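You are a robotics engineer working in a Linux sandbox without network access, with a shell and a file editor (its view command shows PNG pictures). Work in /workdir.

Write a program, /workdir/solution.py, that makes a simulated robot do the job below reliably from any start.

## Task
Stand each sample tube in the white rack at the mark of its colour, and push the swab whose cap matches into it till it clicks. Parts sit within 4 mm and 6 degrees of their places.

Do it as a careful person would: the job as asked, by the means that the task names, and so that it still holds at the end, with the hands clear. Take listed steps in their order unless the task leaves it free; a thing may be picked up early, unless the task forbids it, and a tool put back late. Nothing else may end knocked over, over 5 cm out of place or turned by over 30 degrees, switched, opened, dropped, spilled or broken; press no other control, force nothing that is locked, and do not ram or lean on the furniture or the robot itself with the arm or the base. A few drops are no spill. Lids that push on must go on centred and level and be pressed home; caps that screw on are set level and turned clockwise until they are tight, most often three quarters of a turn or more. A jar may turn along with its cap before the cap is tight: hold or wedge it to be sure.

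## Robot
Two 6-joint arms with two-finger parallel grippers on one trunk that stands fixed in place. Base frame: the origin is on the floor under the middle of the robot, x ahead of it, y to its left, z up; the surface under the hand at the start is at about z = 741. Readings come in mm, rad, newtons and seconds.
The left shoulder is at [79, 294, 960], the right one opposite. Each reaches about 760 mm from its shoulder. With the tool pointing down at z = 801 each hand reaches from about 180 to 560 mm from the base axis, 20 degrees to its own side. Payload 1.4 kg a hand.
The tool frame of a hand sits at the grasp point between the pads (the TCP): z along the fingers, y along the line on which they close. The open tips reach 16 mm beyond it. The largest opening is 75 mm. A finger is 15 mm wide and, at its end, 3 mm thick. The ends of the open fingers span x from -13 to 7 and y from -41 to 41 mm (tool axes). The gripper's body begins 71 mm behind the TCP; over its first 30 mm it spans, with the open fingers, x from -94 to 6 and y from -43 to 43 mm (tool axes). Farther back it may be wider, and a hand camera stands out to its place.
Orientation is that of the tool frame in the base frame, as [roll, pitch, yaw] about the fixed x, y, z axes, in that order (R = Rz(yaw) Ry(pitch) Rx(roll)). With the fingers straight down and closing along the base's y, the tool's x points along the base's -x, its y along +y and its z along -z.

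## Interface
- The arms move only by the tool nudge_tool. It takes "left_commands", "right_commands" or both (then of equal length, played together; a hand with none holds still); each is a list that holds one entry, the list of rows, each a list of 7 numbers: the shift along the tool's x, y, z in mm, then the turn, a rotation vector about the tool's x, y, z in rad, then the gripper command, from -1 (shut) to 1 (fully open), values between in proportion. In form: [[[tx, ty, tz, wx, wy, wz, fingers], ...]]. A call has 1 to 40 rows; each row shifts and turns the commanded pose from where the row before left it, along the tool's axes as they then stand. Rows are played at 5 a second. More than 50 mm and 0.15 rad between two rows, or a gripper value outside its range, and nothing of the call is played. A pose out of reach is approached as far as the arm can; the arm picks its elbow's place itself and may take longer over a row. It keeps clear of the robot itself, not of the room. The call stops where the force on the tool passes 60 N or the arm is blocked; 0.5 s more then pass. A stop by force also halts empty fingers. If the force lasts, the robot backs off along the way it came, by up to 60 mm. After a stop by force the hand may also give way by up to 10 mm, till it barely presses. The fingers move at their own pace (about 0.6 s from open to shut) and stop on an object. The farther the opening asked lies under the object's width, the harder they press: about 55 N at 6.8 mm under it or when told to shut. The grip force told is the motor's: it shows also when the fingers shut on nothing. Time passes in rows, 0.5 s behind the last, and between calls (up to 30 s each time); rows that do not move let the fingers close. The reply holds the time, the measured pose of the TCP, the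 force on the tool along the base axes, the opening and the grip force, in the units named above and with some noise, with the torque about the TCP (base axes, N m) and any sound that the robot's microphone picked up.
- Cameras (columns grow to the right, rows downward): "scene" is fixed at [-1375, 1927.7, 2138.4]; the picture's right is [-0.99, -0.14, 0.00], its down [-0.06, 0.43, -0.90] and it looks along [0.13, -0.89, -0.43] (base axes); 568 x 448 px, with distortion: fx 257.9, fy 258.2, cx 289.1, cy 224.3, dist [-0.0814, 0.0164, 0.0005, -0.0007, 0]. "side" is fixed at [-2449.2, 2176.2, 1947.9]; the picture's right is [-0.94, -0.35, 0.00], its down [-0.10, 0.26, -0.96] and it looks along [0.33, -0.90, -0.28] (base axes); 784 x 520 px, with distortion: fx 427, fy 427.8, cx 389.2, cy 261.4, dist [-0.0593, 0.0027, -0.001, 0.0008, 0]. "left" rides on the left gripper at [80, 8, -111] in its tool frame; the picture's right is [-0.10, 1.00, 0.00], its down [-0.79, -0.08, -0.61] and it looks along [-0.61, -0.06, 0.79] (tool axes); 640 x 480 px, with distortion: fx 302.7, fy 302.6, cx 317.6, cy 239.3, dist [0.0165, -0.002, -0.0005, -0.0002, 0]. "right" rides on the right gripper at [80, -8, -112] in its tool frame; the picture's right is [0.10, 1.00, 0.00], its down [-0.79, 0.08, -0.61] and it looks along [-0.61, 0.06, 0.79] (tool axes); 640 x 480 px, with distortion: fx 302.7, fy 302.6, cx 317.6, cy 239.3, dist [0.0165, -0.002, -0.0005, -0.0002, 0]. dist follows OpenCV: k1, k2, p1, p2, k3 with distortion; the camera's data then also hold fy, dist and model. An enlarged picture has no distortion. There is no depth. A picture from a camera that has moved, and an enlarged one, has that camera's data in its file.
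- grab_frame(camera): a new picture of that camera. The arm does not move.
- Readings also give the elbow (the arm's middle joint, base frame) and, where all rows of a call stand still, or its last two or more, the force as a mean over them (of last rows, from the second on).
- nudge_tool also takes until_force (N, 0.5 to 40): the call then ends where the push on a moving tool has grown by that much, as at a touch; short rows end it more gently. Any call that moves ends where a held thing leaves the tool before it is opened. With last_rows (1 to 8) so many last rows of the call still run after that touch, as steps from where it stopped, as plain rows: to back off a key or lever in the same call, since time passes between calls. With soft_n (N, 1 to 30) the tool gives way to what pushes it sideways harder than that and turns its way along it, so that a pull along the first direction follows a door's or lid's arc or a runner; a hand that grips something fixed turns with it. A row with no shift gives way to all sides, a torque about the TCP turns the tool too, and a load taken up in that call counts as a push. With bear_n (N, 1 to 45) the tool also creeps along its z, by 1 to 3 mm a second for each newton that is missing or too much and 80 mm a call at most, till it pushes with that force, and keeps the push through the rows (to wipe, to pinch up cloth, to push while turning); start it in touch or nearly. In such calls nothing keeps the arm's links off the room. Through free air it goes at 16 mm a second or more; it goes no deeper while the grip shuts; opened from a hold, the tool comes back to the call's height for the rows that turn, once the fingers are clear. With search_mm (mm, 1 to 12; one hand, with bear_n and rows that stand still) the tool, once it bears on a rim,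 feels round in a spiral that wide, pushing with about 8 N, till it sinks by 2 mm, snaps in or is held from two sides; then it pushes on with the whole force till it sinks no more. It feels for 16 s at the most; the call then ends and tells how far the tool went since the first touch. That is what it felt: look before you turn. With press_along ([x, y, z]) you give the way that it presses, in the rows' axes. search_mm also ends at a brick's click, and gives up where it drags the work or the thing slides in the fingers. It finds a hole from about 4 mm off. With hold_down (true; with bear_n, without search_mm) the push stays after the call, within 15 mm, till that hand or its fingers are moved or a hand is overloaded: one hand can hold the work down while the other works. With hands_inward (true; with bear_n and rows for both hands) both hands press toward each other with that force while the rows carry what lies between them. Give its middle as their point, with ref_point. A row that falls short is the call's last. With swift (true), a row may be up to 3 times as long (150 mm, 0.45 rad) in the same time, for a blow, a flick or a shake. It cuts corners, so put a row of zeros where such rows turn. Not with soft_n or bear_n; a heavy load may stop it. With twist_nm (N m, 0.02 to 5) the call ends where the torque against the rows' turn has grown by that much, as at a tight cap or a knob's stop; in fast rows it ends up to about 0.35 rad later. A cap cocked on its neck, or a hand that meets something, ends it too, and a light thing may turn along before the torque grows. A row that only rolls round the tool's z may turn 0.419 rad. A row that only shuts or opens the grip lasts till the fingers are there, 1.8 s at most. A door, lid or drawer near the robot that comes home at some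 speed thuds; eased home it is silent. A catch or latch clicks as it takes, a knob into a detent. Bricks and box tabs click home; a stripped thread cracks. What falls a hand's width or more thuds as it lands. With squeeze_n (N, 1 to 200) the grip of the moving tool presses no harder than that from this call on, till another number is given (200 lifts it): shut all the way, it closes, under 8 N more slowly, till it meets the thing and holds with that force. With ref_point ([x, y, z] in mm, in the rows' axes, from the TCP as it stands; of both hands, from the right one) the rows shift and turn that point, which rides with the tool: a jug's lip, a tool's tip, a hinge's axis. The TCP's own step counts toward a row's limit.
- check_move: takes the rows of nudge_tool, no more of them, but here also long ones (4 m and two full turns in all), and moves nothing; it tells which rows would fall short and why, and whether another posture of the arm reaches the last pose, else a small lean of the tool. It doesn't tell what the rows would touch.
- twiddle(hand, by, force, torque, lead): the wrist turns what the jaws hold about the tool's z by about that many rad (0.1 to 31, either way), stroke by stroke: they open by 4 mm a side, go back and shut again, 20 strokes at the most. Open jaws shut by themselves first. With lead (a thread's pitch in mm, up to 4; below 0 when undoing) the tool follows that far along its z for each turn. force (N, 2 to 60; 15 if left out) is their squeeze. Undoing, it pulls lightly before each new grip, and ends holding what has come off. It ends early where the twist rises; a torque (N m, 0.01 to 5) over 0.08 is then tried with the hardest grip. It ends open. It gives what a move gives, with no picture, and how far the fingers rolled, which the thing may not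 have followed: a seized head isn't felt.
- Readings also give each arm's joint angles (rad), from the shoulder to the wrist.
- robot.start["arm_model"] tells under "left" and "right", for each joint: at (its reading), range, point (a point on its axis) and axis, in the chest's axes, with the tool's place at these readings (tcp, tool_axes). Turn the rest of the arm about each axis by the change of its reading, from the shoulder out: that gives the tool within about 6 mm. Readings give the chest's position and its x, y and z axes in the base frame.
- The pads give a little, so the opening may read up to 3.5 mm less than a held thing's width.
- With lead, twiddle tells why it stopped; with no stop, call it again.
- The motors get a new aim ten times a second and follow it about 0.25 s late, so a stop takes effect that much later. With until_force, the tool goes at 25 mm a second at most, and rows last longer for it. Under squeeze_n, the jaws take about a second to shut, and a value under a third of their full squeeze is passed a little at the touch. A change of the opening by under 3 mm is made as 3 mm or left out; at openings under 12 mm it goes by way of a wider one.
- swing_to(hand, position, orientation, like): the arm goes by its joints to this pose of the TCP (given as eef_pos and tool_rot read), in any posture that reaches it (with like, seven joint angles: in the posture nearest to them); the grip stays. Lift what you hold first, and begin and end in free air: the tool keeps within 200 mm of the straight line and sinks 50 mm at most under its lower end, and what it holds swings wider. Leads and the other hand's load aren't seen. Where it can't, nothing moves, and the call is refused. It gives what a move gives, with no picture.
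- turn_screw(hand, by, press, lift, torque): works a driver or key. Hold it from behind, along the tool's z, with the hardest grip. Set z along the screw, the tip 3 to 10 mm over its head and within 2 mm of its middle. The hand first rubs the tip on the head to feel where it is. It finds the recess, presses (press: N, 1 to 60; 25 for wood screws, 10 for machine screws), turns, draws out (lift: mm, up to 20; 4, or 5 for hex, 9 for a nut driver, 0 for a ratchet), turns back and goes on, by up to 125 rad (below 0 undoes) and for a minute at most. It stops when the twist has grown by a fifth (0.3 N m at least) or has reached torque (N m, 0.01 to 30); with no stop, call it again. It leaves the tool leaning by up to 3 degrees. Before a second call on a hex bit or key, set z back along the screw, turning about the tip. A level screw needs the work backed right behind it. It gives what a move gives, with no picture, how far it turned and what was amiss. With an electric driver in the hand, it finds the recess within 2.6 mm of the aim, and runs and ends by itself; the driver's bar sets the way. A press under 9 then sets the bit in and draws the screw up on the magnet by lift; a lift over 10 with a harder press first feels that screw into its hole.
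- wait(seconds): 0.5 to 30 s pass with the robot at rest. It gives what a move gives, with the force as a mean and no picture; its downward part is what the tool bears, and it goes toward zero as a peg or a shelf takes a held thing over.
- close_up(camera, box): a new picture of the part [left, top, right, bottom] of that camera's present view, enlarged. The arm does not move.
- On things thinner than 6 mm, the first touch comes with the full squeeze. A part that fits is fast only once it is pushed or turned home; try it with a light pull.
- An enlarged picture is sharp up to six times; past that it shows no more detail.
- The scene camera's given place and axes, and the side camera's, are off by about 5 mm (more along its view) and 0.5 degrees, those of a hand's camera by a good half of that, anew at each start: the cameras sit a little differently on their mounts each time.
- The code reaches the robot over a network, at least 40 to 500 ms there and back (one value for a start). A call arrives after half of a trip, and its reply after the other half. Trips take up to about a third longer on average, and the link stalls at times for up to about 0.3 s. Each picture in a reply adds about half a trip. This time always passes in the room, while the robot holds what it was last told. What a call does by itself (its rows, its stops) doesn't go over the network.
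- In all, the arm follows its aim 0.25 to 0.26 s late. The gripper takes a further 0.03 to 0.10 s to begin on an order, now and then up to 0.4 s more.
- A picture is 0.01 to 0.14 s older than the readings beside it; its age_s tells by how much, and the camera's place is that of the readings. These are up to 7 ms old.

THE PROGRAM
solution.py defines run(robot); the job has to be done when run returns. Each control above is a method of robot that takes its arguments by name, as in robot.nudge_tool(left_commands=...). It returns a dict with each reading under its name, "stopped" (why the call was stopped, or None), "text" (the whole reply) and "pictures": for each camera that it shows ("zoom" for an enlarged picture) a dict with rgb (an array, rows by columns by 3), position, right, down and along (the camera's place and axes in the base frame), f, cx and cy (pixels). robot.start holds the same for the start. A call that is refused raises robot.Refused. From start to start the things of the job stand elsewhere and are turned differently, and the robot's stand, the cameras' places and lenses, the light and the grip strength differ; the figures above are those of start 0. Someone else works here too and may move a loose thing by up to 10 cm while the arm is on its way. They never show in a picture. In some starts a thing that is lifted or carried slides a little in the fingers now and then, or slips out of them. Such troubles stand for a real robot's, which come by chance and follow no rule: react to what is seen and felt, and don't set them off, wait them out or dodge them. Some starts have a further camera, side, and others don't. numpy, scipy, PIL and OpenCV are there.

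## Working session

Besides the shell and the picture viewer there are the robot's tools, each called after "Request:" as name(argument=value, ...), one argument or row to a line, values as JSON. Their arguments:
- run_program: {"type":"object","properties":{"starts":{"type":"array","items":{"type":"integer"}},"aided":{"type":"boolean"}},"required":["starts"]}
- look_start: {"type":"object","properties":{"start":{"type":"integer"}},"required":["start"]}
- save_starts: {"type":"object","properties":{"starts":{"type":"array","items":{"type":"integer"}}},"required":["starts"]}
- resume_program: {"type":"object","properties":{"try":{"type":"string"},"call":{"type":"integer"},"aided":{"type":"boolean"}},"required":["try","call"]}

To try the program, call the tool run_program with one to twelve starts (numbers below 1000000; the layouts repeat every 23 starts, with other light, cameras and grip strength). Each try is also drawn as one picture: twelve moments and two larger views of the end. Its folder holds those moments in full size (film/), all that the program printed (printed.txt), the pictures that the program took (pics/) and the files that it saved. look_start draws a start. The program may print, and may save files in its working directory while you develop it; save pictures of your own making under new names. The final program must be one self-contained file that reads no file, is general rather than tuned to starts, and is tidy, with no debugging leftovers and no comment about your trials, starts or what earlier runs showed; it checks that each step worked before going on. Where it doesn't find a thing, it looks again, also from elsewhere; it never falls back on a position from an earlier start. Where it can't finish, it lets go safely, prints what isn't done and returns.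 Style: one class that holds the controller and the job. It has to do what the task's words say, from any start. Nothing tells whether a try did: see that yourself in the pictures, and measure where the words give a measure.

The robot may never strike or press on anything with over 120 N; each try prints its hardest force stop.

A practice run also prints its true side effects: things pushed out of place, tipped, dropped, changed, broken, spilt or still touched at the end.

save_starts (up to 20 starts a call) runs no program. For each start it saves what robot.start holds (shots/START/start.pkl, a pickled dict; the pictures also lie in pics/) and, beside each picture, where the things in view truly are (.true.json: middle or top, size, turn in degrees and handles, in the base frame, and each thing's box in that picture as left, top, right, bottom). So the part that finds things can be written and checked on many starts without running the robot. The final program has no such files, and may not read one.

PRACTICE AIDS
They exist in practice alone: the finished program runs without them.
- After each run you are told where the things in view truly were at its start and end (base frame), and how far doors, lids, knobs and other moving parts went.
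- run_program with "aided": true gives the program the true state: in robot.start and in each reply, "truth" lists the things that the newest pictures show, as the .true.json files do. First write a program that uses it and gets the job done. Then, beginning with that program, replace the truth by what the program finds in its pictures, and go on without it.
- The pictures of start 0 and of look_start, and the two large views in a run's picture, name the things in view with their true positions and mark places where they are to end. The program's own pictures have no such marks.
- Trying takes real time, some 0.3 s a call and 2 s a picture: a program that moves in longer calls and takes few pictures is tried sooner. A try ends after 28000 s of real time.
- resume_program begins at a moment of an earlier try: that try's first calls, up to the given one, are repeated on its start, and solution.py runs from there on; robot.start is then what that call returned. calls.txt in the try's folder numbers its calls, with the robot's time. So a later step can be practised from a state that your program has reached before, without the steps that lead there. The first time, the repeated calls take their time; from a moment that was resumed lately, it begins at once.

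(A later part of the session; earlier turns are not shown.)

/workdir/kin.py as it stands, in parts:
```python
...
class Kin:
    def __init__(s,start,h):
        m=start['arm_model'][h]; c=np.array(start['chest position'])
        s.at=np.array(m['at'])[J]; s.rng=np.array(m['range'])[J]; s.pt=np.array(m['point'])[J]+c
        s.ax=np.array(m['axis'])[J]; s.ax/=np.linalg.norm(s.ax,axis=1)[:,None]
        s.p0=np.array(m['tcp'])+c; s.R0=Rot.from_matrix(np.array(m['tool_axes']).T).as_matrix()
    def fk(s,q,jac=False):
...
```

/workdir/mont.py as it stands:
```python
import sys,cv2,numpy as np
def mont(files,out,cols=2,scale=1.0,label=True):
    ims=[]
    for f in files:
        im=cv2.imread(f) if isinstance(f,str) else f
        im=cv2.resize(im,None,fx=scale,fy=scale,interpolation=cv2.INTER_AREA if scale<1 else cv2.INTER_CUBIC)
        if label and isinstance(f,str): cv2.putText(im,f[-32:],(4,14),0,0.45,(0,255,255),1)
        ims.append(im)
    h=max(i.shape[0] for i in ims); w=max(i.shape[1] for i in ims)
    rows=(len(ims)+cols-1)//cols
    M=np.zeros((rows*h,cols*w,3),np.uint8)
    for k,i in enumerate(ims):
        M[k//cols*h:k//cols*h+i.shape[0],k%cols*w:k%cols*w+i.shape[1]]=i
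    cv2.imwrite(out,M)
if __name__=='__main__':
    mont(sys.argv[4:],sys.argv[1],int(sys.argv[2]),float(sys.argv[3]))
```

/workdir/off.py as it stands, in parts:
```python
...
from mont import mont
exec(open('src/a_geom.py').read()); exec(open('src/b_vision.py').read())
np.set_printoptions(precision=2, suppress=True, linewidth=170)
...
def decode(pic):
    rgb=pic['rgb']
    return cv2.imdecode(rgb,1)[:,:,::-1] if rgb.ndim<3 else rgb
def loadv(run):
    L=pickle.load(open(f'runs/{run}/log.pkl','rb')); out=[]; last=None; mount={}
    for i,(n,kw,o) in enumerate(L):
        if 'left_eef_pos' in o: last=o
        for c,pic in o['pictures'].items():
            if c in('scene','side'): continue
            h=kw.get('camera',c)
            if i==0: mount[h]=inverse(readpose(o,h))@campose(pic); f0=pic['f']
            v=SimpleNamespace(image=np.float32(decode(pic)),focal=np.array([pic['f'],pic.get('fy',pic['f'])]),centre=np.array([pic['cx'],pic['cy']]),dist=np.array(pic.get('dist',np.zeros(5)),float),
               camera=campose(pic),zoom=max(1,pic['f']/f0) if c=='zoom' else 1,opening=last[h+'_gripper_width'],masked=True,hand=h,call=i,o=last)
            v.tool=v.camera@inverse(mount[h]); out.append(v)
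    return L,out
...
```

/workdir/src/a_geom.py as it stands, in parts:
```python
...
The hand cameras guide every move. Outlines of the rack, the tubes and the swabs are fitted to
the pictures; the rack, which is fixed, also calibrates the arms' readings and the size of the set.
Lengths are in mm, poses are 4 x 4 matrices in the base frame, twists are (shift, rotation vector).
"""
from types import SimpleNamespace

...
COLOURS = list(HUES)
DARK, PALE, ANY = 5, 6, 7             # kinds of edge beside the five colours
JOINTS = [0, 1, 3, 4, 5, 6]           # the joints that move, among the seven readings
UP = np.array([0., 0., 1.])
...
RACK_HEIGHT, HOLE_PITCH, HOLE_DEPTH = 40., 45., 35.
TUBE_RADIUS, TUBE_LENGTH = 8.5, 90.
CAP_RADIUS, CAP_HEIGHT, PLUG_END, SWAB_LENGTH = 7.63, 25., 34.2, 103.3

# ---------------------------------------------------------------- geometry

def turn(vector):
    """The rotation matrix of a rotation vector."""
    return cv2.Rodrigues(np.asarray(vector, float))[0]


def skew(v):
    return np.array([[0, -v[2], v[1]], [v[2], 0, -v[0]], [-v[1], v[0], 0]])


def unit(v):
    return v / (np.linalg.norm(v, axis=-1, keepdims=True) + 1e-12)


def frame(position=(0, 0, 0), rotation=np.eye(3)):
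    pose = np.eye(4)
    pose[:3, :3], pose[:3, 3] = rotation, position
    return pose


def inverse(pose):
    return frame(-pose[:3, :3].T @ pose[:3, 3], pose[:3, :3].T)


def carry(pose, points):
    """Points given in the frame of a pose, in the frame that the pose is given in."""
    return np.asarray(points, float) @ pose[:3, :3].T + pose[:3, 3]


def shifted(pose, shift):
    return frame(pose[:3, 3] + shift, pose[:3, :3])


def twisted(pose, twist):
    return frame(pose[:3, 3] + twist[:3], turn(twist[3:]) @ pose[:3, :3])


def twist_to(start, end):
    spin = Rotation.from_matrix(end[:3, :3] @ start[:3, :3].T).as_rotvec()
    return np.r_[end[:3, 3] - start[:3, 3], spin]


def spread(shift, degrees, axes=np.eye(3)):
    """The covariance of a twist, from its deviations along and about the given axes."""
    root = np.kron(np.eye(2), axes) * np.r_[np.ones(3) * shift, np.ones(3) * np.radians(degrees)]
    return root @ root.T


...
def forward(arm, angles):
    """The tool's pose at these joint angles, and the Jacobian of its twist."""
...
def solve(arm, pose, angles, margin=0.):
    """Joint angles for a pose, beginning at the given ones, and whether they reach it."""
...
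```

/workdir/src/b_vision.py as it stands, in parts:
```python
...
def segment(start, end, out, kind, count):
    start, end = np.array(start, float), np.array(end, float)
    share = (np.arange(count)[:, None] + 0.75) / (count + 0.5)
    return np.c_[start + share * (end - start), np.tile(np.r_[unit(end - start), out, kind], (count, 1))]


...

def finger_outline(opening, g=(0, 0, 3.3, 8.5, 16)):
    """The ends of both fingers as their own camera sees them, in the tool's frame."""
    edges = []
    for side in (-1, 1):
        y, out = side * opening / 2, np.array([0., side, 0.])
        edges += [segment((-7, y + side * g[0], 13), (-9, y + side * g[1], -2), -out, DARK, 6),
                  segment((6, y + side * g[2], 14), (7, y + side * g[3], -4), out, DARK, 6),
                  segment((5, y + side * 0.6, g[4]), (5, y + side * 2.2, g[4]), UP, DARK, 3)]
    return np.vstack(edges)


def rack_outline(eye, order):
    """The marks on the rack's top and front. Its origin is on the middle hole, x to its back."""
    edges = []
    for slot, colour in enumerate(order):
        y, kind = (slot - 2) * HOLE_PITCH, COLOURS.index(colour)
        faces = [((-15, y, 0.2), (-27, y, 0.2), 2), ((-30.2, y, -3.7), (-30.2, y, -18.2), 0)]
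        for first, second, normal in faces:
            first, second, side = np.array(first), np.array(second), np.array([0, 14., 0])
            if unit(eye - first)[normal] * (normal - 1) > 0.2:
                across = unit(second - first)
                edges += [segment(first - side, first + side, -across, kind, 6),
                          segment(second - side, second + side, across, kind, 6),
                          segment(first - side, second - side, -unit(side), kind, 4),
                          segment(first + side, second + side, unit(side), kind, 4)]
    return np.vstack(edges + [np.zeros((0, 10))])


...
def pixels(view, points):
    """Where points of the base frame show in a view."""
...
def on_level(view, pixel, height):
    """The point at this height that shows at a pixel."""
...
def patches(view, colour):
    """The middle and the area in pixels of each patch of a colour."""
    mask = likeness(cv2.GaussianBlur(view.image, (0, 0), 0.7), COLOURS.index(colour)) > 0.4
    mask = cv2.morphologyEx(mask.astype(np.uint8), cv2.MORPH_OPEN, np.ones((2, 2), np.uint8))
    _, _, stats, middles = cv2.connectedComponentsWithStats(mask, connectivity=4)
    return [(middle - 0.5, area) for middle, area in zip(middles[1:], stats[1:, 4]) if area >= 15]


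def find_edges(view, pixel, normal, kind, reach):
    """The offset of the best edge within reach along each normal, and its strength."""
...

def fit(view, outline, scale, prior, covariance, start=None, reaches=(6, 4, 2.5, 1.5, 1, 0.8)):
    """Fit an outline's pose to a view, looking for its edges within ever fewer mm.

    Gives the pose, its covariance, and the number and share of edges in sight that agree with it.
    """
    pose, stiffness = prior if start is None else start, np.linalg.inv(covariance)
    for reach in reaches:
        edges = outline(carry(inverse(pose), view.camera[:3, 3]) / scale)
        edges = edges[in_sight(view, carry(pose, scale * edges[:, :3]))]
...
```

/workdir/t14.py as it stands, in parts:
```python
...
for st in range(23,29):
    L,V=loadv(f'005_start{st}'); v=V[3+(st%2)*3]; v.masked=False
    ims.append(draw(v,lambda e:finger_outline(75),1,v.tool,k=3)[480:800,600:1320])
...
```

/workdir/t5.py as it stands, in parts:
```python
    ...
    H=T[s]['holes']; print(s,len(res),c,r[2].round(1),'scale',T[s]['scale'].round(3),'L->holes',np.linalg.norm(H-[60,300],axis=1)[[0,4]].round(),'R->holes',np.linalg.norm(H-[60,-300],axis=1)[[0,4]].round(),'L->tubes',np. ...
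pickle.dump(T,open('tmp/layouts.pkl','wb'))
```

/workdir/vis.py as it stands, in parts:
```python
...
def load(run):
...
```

View /workdir/tmp/m1.png

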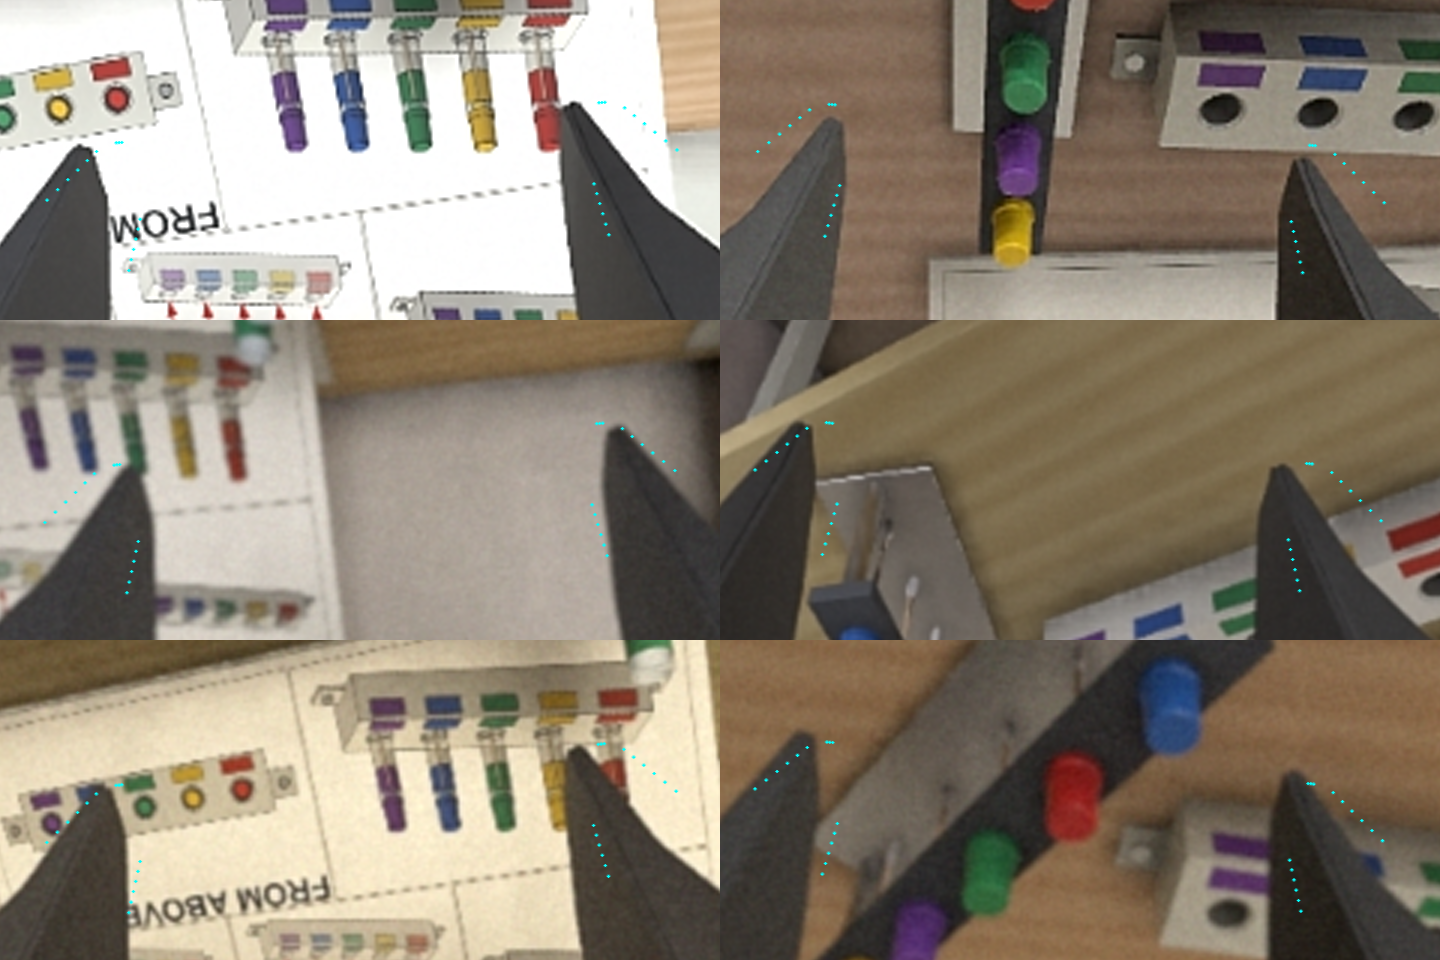

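```bash
cd /workdir && cat > t13.py <<'EOF'
from off import *
from scipy.optimize import least_squares
def fo(g):
    edges=[]
    for side in(-1,1):
        y,out=side*37.5,np.array([0.,side,0.])
        edges+=[segment((g[0],y,14),(g[1],y,0),-out,DARK,6),segment((4,y+side*g[2],14),(5,y+side*g[3],-2),out,DARK,6),segment((g[4],y+side*.4,16),(g[4],y+side*1.8,16),UP,DARK,3)]
    return np.vstack(edges)
g=np.array([-6,-13,2.6,6,3.5]); data=[]
for st in range(23,35):
    L,V=loadv(f'005_start{st}')
    for v in V:
        if v.zoom==1: v.masked=False; v.st=st; v.image=v.image[:300].copy(); data.append(v)
keys=sorted({(v.st,v.hand) for v in data})
for it in range(5):
    R={k:[] for k in keys}
    for v in data:
        r=fit(v,lambda e:fo(g),1,v.tool,spread(3,.1),reaches=(8,6,4,2.5,1.5,1)); R[v.st,v.hand].append(np.r_[(inverse(v.tool)@r.pose)[:3,3],r.share]); v.r=r
    D=np.array([np.median(R[k],0) for k in keys]); M=[]
    for v in data:
        T=v.tool@frame(D[keys.index((v.st,v.hand)),:3]); e=fo(g); P=carry(T,e[:,:3]); x=pixels(v,P); t=pixels(v,P+.1*e[:,3:6]@T[:3,:3].T)-x; n=unit(t[:,::-1]*[-1,1]); n*=np.sign(((pixels(v,P+.1*e[:,6:9]@T[:3,:3].T)-x)*n).sum(1))[:,None]
        off,stn=find_edges(v,x,n,e[:,9].astype(int),np.full(len(x),[5,4,3,2,2][it])); M.append((x+n*off[:,None],n,stn>4))
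    def f(x):
        e=fo(x[:5])[:,:3]; d=x[5:].reshape(-1,3)
        return np.concatenate([(((pixels(v,carry(v.tool,e+d[keys.index((v.st,v.hand))]))-y)*n).sum(1))[ok] for v,(y,n,ok) in zip(data,M)]+[d.ravel()*.1])
    s=least_squares(f,np.r_[g,D[:,:3].ravel()],loss='soft_l1',f_scale=.5,max_nfev=8); g=s.x[:5]; d=s.x[5:].reshape(-1,3); print(g,'share',D[:,3].mean(),d.mean(0),d.std(0),np.median(np.abs(s.fun)))
for k,m in zip(keys,D): a=np.array(R[k]); print(k,m,'dev',np.abs(a[:,:3]-m[:3]).max(1).round(1),a[:,3])
EOF
python t13.py
```

```text
[ -6.54 -17.74   3.18   5.13   2.88] share 0.5430555555555555 [ 0.92 -1.23  1.82] [2.49 2.23 3.81] 0.11181084499403879
[ -7.97 -20.28   3.3    5.3    3.64] share 0.9069444444444444 [ 0.99 -1.23  0.47] [2.45 2.23 3.75] 0.10954015508153399
[ -8.34 -20.71   3.41   5.42   4.04] share 0.9430555555555555 [ 0.94 -1.23  0.14] [2.45 2.22 3.73] 0.10405429339449668
[ -8.27 -20.63   3.45   5.45   4.14] share 0.9493055555555556 [ 0.89 -1.22  0.15] [2.44 2.22 3.73] 0.10222189737205636
[ -8.34 -20.71   3.45   5.45   4.18] share 0.9500000000000001 [ 0.9  -1.22  0.07] [2.44 2.22 3.72] 0.10192784313850116
(23, 'left') [ 1.98 -5.19 -1.75  0.95] dev [0.2 5.9 0.  0.1] [0.93 0.37 0.97 0.97]
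(23, 'right') [-1.08 -1.03  3.2   0.95] dev [0.1 0.2 0.  0. ] [0.87 0.9  1.   1.  ]
(24, 'left') [ 0.64 -3.27 -2.81  1.  ] dev [0.  0.  0.  0.1] [1.   0.83 1.   1.  ]
(24, 'right') [-3.11 -0.32  2.12  0.98] dev [0.3 0.  0.  0. ] [0.93 0.97 1.   1.  ]
(25, 'left') [ 0.34  2.18 -0.72  0.87] dev [0.3 0.1 0.  0.1] [0.8  0.83 0.93 0.9 ]
(25, 'right') [-0.59  3.26  4.87  0.93] dev [0.  0.1 0.3 0. ] [1.   0.83 0.93 0.93]
(26, 'left') [ 0.73  2.22 -3.66  0.95] dev [0.1 0.  0.1 0. ] [0.93 0.87 1.   0.97]
(26, 'right') [-0.21 -4.49  0.58  1.  ] dev [0.1 0.  0.  0. ] [0.7 1.  1.  1. ]
(27, 'left') [-0.71 -3.56  2.16  0.82] dev [ 0.2 17.   0.1  0. ] [0.77 0.4  0.87 0.93]
(27, 'right') [ 0.76  0.86 -3.75  1.  ] dev [0.  0.1 0.  0.2] [1. 1. 1. 1.]
(28, 'left') [ 2.01 -2.54  1.69  1.  ] dev [0.  0.  0.  0.1] [1. 1. 1. 1.]
(28, 'right') [ 2.45 -3.36 -0.3   0.95] dev [0.1 0.1 0.  0. ] [0.93 0.9  0.97 0.97]
(29, 'left') [ 6.65 -0.79 -0.97  0.97] dev [0.3 0.1 0.  0.1] [0.93 0.87 1.   1.  ]
(29, 'right') [ 6.39 -0.09 -6.07  0.93] dev [0.1 0.1 0.2 0.1] [0.97 0.87 0.9  0.97]
(30, 'left') [-1.61 -2.06  0.68  1.  ] dev [8.5 0.1 0.1 0.1] [0.4 1.  1.  1. ]
(30, 'right') [ 0.32  1.95 -5.99  1.  ] dev [0.1 0.1 0.  0.1] [1. 1. 1. 1.]
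(31, 'left') [ 2.43 -0.57  0.3   0.98] dev [0.  0.  0.  0.2] [1.   0.97 1.   0.9 ]
(31, 'right') [ 2.61  0.39 -3.    1.  ] dev [0. 0. 0. 0.] [1. 1. 1. 1.]
(32, 'left') [ 1.34 -2.09  1.04  0.98] dev [0.  0.  0.1 0. ] [1.   0.9  1.   0.97]
(32, 'right') [ 2.32 -1.25  0.15  0.82] dev [0.1 9.2 0.  0. ] [1.   0.67 0.93 0.7 ]
(33, 'left') [ 0.08 -2.96  6.77  0.93] dev [0.  0.1 0.  0.1] [0.93 0.93 0.93 0.93]
(33, 'right') [-3.4  -1.    5.58  0.97] dev [0.  0.  0.  0.1] [0.97 0.97 1.   0.9 ]
(34, 'left') [ 3.17 -4.14 -4.83  0.98] dev [0.1 0.  0.  0. ] [0.8  0.97 1.   1.  ]
(34, 'right') [-2.22 -1.45  7.69  0.83] dev [0.1 0.1 0.1 0.2] [0.73 0.77 1.   0.9 ]
```

```bash
cd /workdir && python - <<'EOF'
s=open('src/b_vision.py').read()
a=s.index('def finger_outline'); b=s.index('def rack_outline')
s=s[:a]+'''def finger_outline(opening):
    """The ends of both fingers as their own camera sees them, in the tool's frame."""
    edges = []
    for side in (-1, 1):
        y, out = side * opening / 2, np.array([0., side, 0.])
        edges += [segment((-7.4, y, 14), (-19.8, y, 0), -out, DARK, 6),
                  segment((4.9, y + side * 3.45, 14), (5.9, y + side * 5.45, -2), out, DARK, 6),
                  segment((5.1, y + side * 0.4, 16), (5.1, y + side * 1.8, 16), UP, DARK, 3)]
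    return np.vstack(edges)


'''+s[b:]
s=s.replace("def fit(view,",'''def rack_guesses(view, height):
    """Each row of five differently coloured marks, as a rack's pose and its order of colours."""
    spots = [(colour, on_level(view, middle, height)) for colour in COLOURS
             for middle, area in patches(view, colour) if area < 4000]
    guesses = {}
    for (first, a), (last, b) in permutations(spots, 2):
        step = (b - a) / 4
        if first != last and 0.82 < np.linalg.norm(step) / HOLE_PITCH < 1.2 and np.cross(a, step)[2] > 0:
            near = [min(spots, key=lambda spot: np.linalg.norm(spot[1] - a - slot * step)) for slot in range(5)]
            order = tuple(colour for colour, _ in near)
            if len(set(order)) == 5 and all(np.linalg.norm(near[slot][1] - a - slot * step) < 9 for slot in range(5)):
                back, eye = np.cross(unit(step), UP), view.camera[:3, 3]
                middle = eye + ((a + b) / 2 - eye) * HOLE_PITCH / np.linalg.norm(step)
                guesses[tuple(np.round(middle / 6))] = frame(middle + 21 * back, np.c_[back, unit(step), UP]), order
    return list(guesses.values())


def fit(view,''')
open('src/b_vision.py','w').write(s)
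s=open('src/a_geom.py').read()
s=s.replace("from types import","from functools import partial\nfrom itertools import permutations, product\nfrom types import")
s=s.replace('''

# ---------------------------------------------------------------- geometry''','''
# Of each kind: its top over the table in its holder, the middle of its colour under the top.
KINDS = {'tube': SimpleNamespace(stored=95., middle=17., radius=TUBE_RADIUS, length=TUBE_LENGTH),
         'swab': SimpleNamespace(stored=110., middle=12., radius=CAP_RADIUS, length=SWAB_LENGTH)}

# Deviations of an arm's errors: joint offsets, turn and shift in the base's and in the tool's axes,
# and a local rest that fades as the hand travels.
ARM_ERRORS = np.repeat([0.023, 0.023, 4.5, 0.013, 3., 0.005, 1., 0.003], 3)


# ---------------------------------------------------------------- geometry''')
open('src/a_geom.py','w').write(s)
EOF
cat > src/c_know.py <<'EOF'

# ---------------------------------------------------------------- the controller and the job

class Job:
    def __init__(self, robot):
        self.robot, self.reply = robot, robot.start
        # What the rack's pictures calibrate: the scale, the rack's x, y, z and yaw, both arms' errors.
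        self.state = np.r_[1., 450, 0, 781, 0, np.zeros(48)]
        self.doubt = np.diag(np.r_[0.05, 100, 100, 10, 0.5, ARM_ERRORS, ARM_ERRORS] ** 2)
        self.order = None
        self.arms = [self.make_arm(name, index) for index, name in enumerate(('left', 'right'))]
        self.items = {(kind, colour): SimpleNamespace(kind=kind, colour=colour, name=f'{colour} {kind}',
                                                      pose=None, done=False, **vars(KINDS[kind]))
                      for kind in KINDS for colour in COLOURS}

    def make_arm(self, name, index):
        model, chest = self.reply['arm_model'][name], np.array(self.reply['chest position'])
        zero, limits, points, axes = (np.array(model[key])[JOINTS] for key in ('at', 'range', 'point', 'axis'))
        home = frame(model['tcp'] + chest, Rotation.from_matrix(np.transpose(model['tool_axes'])).as_matrix())
        arm = SimpleNamespace(name=name, side=1 - 2 * index, zero=zero, limits=limits, points=points + chest,
                              axes=unit(axes), home=home, errors=slice(5 + 24 * index, 29 + 24 * index),
                              opening=75., held=None, grip=None)
        picture = self.reply['pictures'][name]
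        arm.command = arm.seen_from = self.reading(arm)
        arm.focal = picture['f']
        arm.told_mount = arm.mount = inverse(arm.command) @ self.told_camera(picture)
        return arm

    # ------------------------------------------------------------ where the hands and the rack are

    @property
    def scale(self):
        return self.state[0]

    @property
    def rack(self):
        return frame(self.state[1:4], turn(UP * self.state[4]))

    @property
    def table(self):
        return self.state[3] - RACK_HEIGHT * self.scale

    def hole(self, colour):
        return carry(self.rack, [0, (self.order.index(colour) - 2) * HOLE_PITCH * self.scale, 0])

    def reading(self, arm):
        rotation = Rotation.from_euler('xyz', self.reply[f'{arm.name}_tool_rot']).as_matrix()
        return frame(self.reply[f'{arm.name}_eef_pos'], rotation)

    def angles(self, arm):
        return np.array(self.reply[f'{arm.name}_joint angles'])[JOINTS]

    def width(self, arm):
        return self.reply[f'{arm.name}_gripper_width']

    @staticmethod
    def told_camera(picture):
        axes = np.transpose([picture['right'], picture['down'], picture['along']])
        return frame(picture['position'], Rotation.from_matrix(axes).as_matrix())

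    @staticmethod
    def error_map(arm, angles):
        """The tool's twist off its reading for each of the arm's errors."""
        pose, jacobian = forward(arm, angles)
        return np.c_[jacobian, np.eye(6), np.kron(np.eye(2), pose[:3, :3]), np.eye(6)]

    def correction(self, arm, angles):
        return self.error_map(arm, angles) @ self.state[arm.errors]

    def tool(self, arm):
        """Where the tool truly is."""
        return twisted(self.reading(arm), self.correction(arm, self.angles(arm)))

    def as_read(self, arm, pose, angles, margin=0.):
        """The reading and the joint angles with which the tool truly has a pose, and whether it reaches."""
        for _ in range(2):
            reading = twisted(pose, -self.correction(arm, angles))
            angles, reached = solve(arm, reading, angles, margin)
        return twisted(pose, -self.correction(arm, angles)), angles, reached

    # ------------------------------------------------------------ seeing

    def make_view(self, arm, picture):
        view = SimpleNamespace(
            arm=arm, image=np.float32(picture['rgb']), zoom=picture['f'] / arm.focal, masked=True,
            focal=np.array([picture['f'], picture.get('fy', picture['f'])]),
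            centre=np.array([picture['cx'], picture['cy']]), dist=np.array(picture.get('dist', np.zeros(5))),
            reading=self.told_camera(picture) @ inverse(arm.told_mount), angles=self.angles(arm), opening=self.width(arm))
        return self.place(view)

    def place(self, view):
        """Give a view the best known pose of its camera."""
        view.tool = twisted(view.reading, self.correction(view.arm, view.angles))
        view.camera = view.tool @ view.arm.mount
        return view

    def calibrate_mount(self, arm, views):
        """Find from the fingertips in the pictures where the camera truly sits on the hand."""
        shifts = []
        for view in views:
            view.masked = False
            found = fit(self.place(view), lambda eye: finger_outline(view.opening), 1, view.tool, spread(4, 0.1),
                        reaches=(9, 6, 4, 2.5, 1.5, 1))
            view.masked = True
            if found.share > 0.72:
                shifts.append((inverse(view.tool) @ found.pose)[:3, 3])
        if shifts:
            arm.mount = shifted(arm.mount, -np.median(shifts, axis=0))
        return bool(shifts)

    def calibrate(self, view, guess=None):
        """Fit the rack to a view and learn from it, in a Kalman step. Tells whether it showed."""
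        arm, moved = view.arm, twist_to(view.arm.seen_from, view.reading)
        fade = np.ones(len(self.state))
        fade[arm.errors][18:] = np.exp(-np.linalg.norm(moved[:3]) / 200 - np.linalg.norm(moved[3:]) - 0.02)
        self.state *= fade
        self.doubt = self.doubt * np.outer(fade, fade)
        self.doubt[arm.errors, arm.errors] += np.diag((1 - fade[arm.errors] ** 2) * ARM_ERRORS ** 2)
        arm.seen_from, rack = view.reading, self.rack
        self.place(view)
        effect, lever = np.zeros((6, len(self.state))), np.eye(6)
        lever[:3, 3:] = -skew(rack[:3, 3] - view.tool[:3, 3])
        effect[:3, 0] = (view.camera[:3, 3] - rack[:3, 3]) / self.scale
        effect[[0, 1, 2, 5], [1, 2, 3, 4]] = 1
        effect[:, arm.errors] = -lever @ self.error_map(arm, view.angles)
        expected = effect @ self.doubt @ effect.T
        found = fit(view, partial(rack_outline, order=self.order), self.scale, rack, expected, guess)
        if found.count < 30 or found.share < 0.4:
            return False
        gain = self.doubt @ effect.T @ np.linalg.inv(expected)
        self.state += gain @ twist_to(rack, found.pose)
        self.doubt -= gain @ (expected - found.covariance) @ gain.T
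        self.place(view)
        return True

    def best_rack(self, view):
        """The row of marks in a view that fits the rack best: its count of edges, pose and order."""
        best = 0, None, None
        for pose, order in rack_guesses(self.place(view), self.state[3]):
            found = fit(view, partial(rack_outline, order=order), self.scale, pose, spread(15, 3))
            if found.share > 0.6 and found.count > best[0] and self.order in (None, order):
                best = found.count, found.pose, order
        return best

    def find_rack(self, views):
        """Find the rack in the views and calibrate from all that show it. Gives the arms that saw it."""
        seen = set()
        for view in sorted(views, key=lambda view: -self.best_rack(view)[0]):
            count, pose, order = self.best_rack(view)
            if count >= 90 and self.order is None:
                self.order = order
                self.state[[1, 2, 4]] = *pose[:2, 3], np.arctan2(pose[1, 0], pose[0, 0])
            if self.order and (count or view.arm.name in seen) and self.calibrate(view, pose):
                seen.add(view.arm.name)
        return seen

    def fit_item(self, view, item, pose, covariance, free=False, **options):
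        outline = partial(tube_outline if item.kind == 'tube' else swab_outline, colour=item.colour, free=free)
        return fit(view, outline, self.scale, pose, covariance, **options)

    def stored_guesses(self, view, item):
        """Where the item would stand in its holder for each patch of its colour of about the right size."""
        for middle, area in patches(view, item.colour):
            spot = on_level(view, middle, self.table + (item.stored - item.middle) * self.scale)
            size = area * (carry(inverse(view.camera), spot)[2] / view.focal[0] / self.scale) ** 2
            if 120 < size < 1100 and np.hypot(*spot[:2]) < 850:
                yield frame(spot + UP * item.middle * self.scale)

    def search(self, item, views):
        """The best place of an item in its holder by all views, as (evidence, pose)."""
        best = 0., None
        for view in views:
            for guess in self.stored_guesses(self.place(view), item):
                found = self.fit_item(view, item, guess, spread([6, 6, 2], 1), reaches=(6, 3, 1.5, 1))
                if found.share > 0.5:
                    fits = [self.fit_item(self.place(other), item, found.pose, spread([3, 3, 1.5], 1), reaches=(4, 2, 1))
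                            for other in views]
                    evidence = sum(other.count * max(other.share - 0.5, 0) for other in fits)
                    if evidence > best[0]:
                        best = evidence, found.pose
        return best

EOF
cat >> off.py <<'EOF'
def build(*parts):
    exec(''.join(open(f'src/{p}.py').read() for p in parts),globals())
def replay(run):
    L=pickle.load(open(f'runs/{run}/log.pkl','rb'))
    for n,kw,o in L:
        for c,p in o['pictures'].items(): p['rgb']=decode(p) if c not in('scene','side') else None
    return L
EOF
cat > t15.py <<'EOF'
from off import *
build('a_geom','b_vision','c_know')
LY=pickle.load(open('tmp/layouts.pkl','rb'))
for st in range(23,35):
    L=replay(f'005_start{st}'); job=Job(SimpleNamespace(start=L[0][2])); views=[]; t=time.time(); ly=LY[st-23]
    for i,(n,kw,o) in enumerate(L):
        if 'left_eef_pos' in o: job.reply=o
        for arm in job.arms:
            if arm.name in o['pictures'] and i>0: views.append(job.make_view(arm,o['pictures'][arm.name]))
    for arm in job.arms: job.calibrate_mount(arm,[v for v in views if v.arm is arm])
    cnt=[job.best_rack(v)[0] for v in views]; seen=job.find_rack(views)
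    print(st,cnt,len(seen),'s',round(job.scale,3),round(ly['scale'],3),'sd',np.sqrt(job.doubt[0,0]).round(3),'table',round(job.table,1),ly['table'],'rack',job.state[1:3]-ly['holes'][2],''.join(c[0] for c in job.order),round(time.time()-t,1))
    out=[]
    for kind,order in(('tube',['yellow','blue','purple','red','green']),('swab',['blue','red','green','purple','yellow'])):
        for k,c in enumerate(order):
            ev,T=job.search(job.items[kind,c],views); out.append(f"{ev:.0f}/{np.linalg.norm(T[:2,3]-ly[kind+'s'][k]):.0f}" if T is not None else 'NONE')
    print('    ',*out,round(time.time()-t,1))
EOF
python t15.py
```

```text
Traceback (most recent call last):
  File "/workdir/t15.py", line 5, in <module>
    L=replay(f'005_start{st}'); job=Job(SimpleNamespace(start=L[0][2])); views=[]; t=time.time(); ly=LY[st-23]
                                    ^^^
NameError: name 'Job' is not defined
```

```bash
cd /workdir && sed -i "s#^exec(open('src/a_geom.py').*#import glob\nexec(compile(''.join(open(f).read() for f in sorted(glob.glob('src/*.py'))),'all.py','exec'))#" off.py && sed -i '/^build(/d' t15.py && python t15.py
```

```text
23 [0, 172, 190, 177, 198, 0] 2 s 0.998 1.002 sd 0.016 table 739.2 741.0 rack [-10.88   8.26] pbgyr 2.7
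     16/13 28/12 34/11 21/11 48/12 24/4 39/5 45/7 48/5 50/8 5.0
24 [155, 169, 176, 186, 0, 0] 2 s 0.975 0.954 sd 0.015 table 734.8 734.0 rack [30.37 12.04] pbgyr 2.7
     12/9 19/10 20/12 25/11 41/13 25/12 25/12 32/13 28/13 28/12 4.8
25 [0, 0, 156, 188, 161, 192] 2 s 1.028 1.032 sd 0.017 table 733.4 741.0 rack [ -1.28 -20.22] pbgyr 1.9
     40/4 32/3 40/5 28/4 25/4 44/5 31/2 19/3 28/4 27/5 4.3
26 [84, 0, 0, 182, 0, 188] 2 s 1.011 1.004 sd 0.016 table 731.8 735.0 rack [2.45 1.1 ] pbgyr 2.1
     43/10 23/11 30/10 26/11 24/13 62/14 74/16 49/14 38/14 34/15 4.9
27 [0, 0, 174, 167, 182, 167] 2 s 1.002 1.012 sd 0.017 table 740.8 748.0 rack [-10.65  20.2 ] pbgyr 1.6
     28/11 5/11 1/486 2/522 4/495 45/5 56/7 39/8 27/7 17/9 3.4
28 [0, 0, 181, 171, 181, 0] 2 s 1.054 1.08 sd 0.016 table 738.3 738.0 rack [-12.78 -15.54] pbgyr 2.1
     36/9 44/9 42/15 30/18 24/16 36/7 35/7 24/10 30/10 36/12 4.3
29 [120, 0, 177, 180, 185, 189] 2 s 0.998 1.004 sd 0.016 table 732.3 733.0 rack [ 13.64 -12.97] pbgyr 3.7
     25/5 23/5 47/5 46/5 48/6 53/5 62/5 43/5 51/6 38/6 6.4
30 [0, 0, 0, 180, 0, 186] 1 s 0.965 0.97 sd 0.022 table 736.8 738.0 rack [-14.44 -20.9 ] pbgyr 1.7
     15/10 26/10 36/11 18/9 21/11 33/8 36/8 28/8 20/10 16/9 3.8
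31 [0, 0, 168, 167, 183, 180] 2 s 0.94 0.921 sd 0.014 table 740.2 749.0 rack [ 17.67 -10.17] pbgyr 2.1
     46/9 46/9 62/11 40/7 27/6 56/11 58/11 56/12 26/14 37/12 5.1
32 [185, 155, 195, 0, 0, 0] 2 s 0.955 0.949 sd 0.014 table 738.3 735.0 rack [27.02  5.52] pbgyr 2.9
     10/16 16/17 17/18 20/18 28/18 29/9 58/12 50/12 58/15 40/14 5.0
33 [0, 161, 185, 170, 196, 0] 2 s 0.977 0.987 sd 0.015 table 731.6 732.0 rack [-0.19 25.11] pbgyr 2.5
     8/9 12/10 14/9 10/10 2/488 27/5 37/4 45/5 44/5 51/5 4.7
34 [167, 151, 178, 174, 0, 186] 2 s 0.938 0.926 sd 0.013 table 735.1 739.0 rack [-8.43  8.54] pbgyr 2.2
     1/455 19/6 21/5 25/5 21/4 27/5 33/4 36/3 33/2 29/2 4.1
```

```bash
cd /workdir && cat > t16.py <<'EOF'
from off import *
ims=[]
for st in (27,30,32):
    L,V=loadv(f'005_start{st}'); ims+=[np.uint8(v.image[:260,:,::-1]) for v in V[2:]]
mont(ims,'tmp/m1.png',3,1)
EOF
python t16.py
```

```text
(no output)
```

View /workdir/tmp/m1.png

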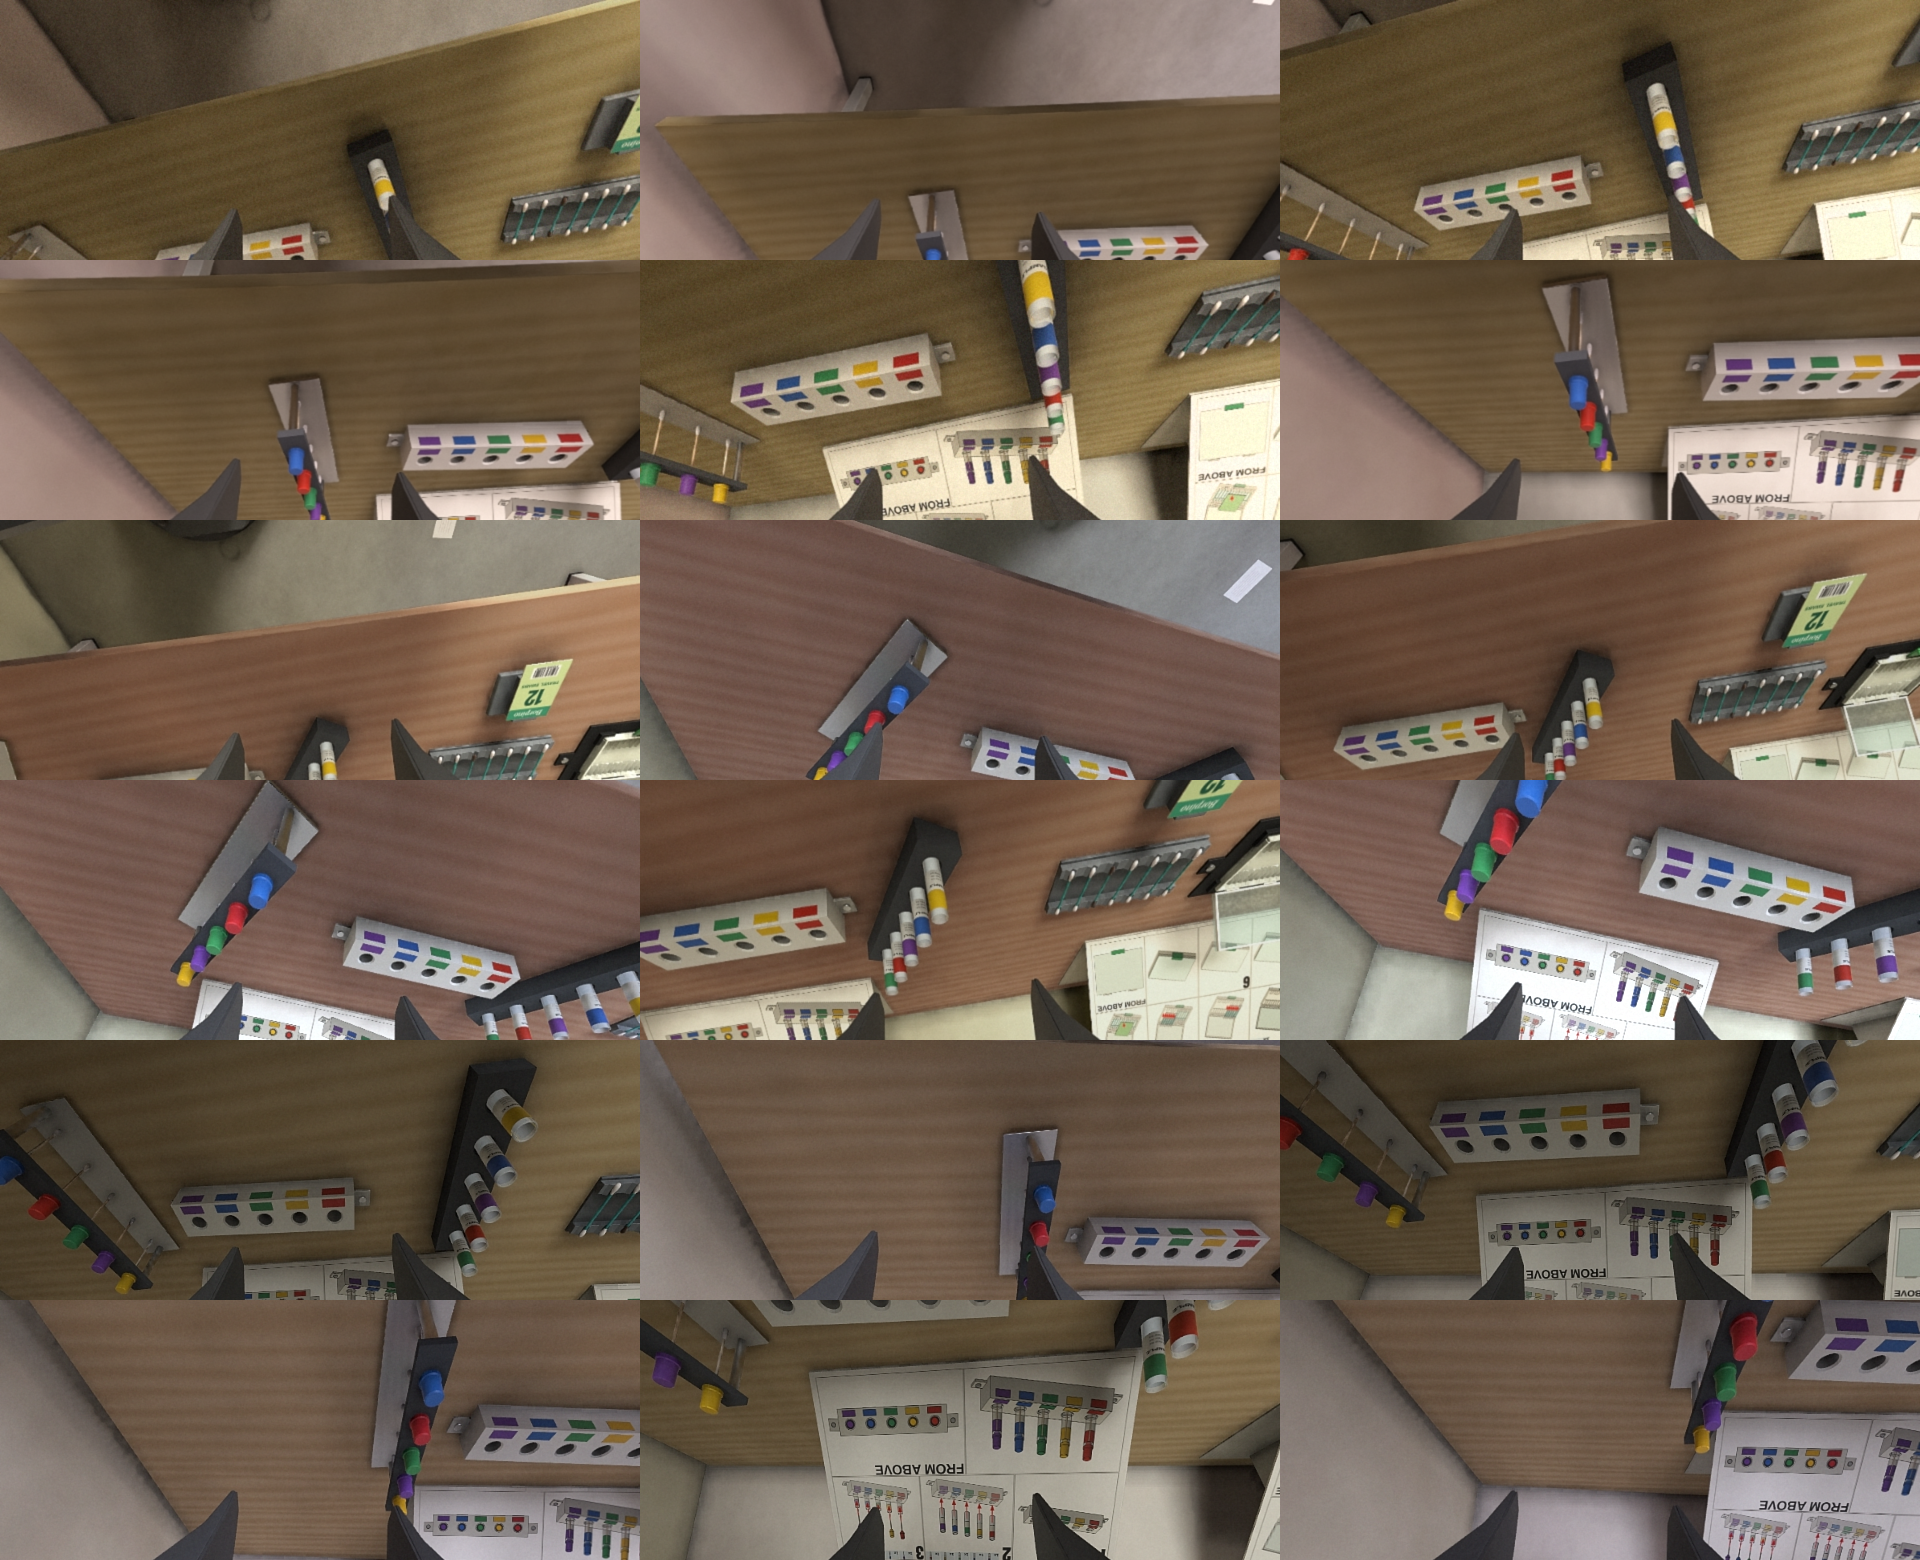

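```bash
cd /workdir && python - <<'EOF'
import pickle,glob
n=0
for f in sorted(glob.glob('runs/00[234]*/log.pkl')):
    L=pickle.load(open(f,'rb'))
    for i,(name,kw,o) in enumerate(L):
        t=o.get('text','')
        if 'reach' in t and n<3: n+=1; print(f,i,[k for k in o if 'reach' in k],[l for l in t.split('\n') if 'reach' in l],o['stopped'])
L=pickle.load(open('runs/008_start0/log.pkl','rb'))
for name,kw,o in L[3:4]+L[7:9]: print(name,list(o),o['text'][-300:])
EOF
grep -h -i "reach" runs/00[23]*/printed.txt | head -5
```

```text
runs/002_start0/log.pkl 1 ['left hand out of reach, approached as far as the arm can'] ['left hand out of reach, approached as far as the arm can: row 4 (row 4: joint 4 at its end (1 is at the shoulder); short by 10.0 mm and 0.0 rad)'] None
runs/002_start0/log.pkl 3 ['left hand out of reach, approached as far as the arm can'] ['left hand out of reach, approached as far as the arm can: row 1 (row 1: joint 4 at its end (1 is at the shoulder); short by 8.0 mm and 0.035 rad)'] None
runs/002_start0/log.pkl 4 ['left hand out of reach, approached as far as the arm can'] ['left hand out of reach, approached as far as the arm can: row 1 (row 1: joint 4 at its end (1 is at the shoulder); short by 8.0 mm and 0.017 rad)'] None
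nudge_tool ['stopped', 'text', 'time_s', 'left_eef_pos', 'left_tool_rot', 'left_ft_force', 'left_mean force', 'left_torque', 'left_gripper_width', 'left_finger_force', 'left_joint angles', 'left_elbow', 'right_eef_pos', 'right_tool_rot', 'right_ft_force', 'right_mean force', 'right_torque', 'right_gripper_width', 'right_finger_force', 'right_joint angles', 'right_elbow', "left joints allow a turn about the tool's z of", 'chest position', 'chest axes', 'truth', 'pictures', 'qc'] idth: 74.9
right_finger_force: 0.1
right_joint angles: [-0.4, 0.099, 0.0, 1.656, 1.389, 1.578, -0.387]
right_elbow: [103.1, -318.0, 1223.2]
left joints allow a turn about the tool's z of: [1.92, -2.443]
chest position: [0.0, 0.0, 960.0]
chest axes: [[1.0, 0.0, 0.0], [0.0, 1.0, 0.0], [0.0, 0.0, 1.0]]
grab_frame ['stopped', 'text', 'taken', 'truth', 'pictures', 'qc'] taken
close_up ['stopped', 'text', '2.01 times; it has an f, cx and cy of its own', 'truth', 'pictures', 'qc'] 2.01 times; it has an f, cx and cy of its own
left hand out of reach, approached as far as the arm can: row 4 (row 4: joint 4 at its end (1 is at the shoulder); short by 10.0 mm and 0.0 rad)
```

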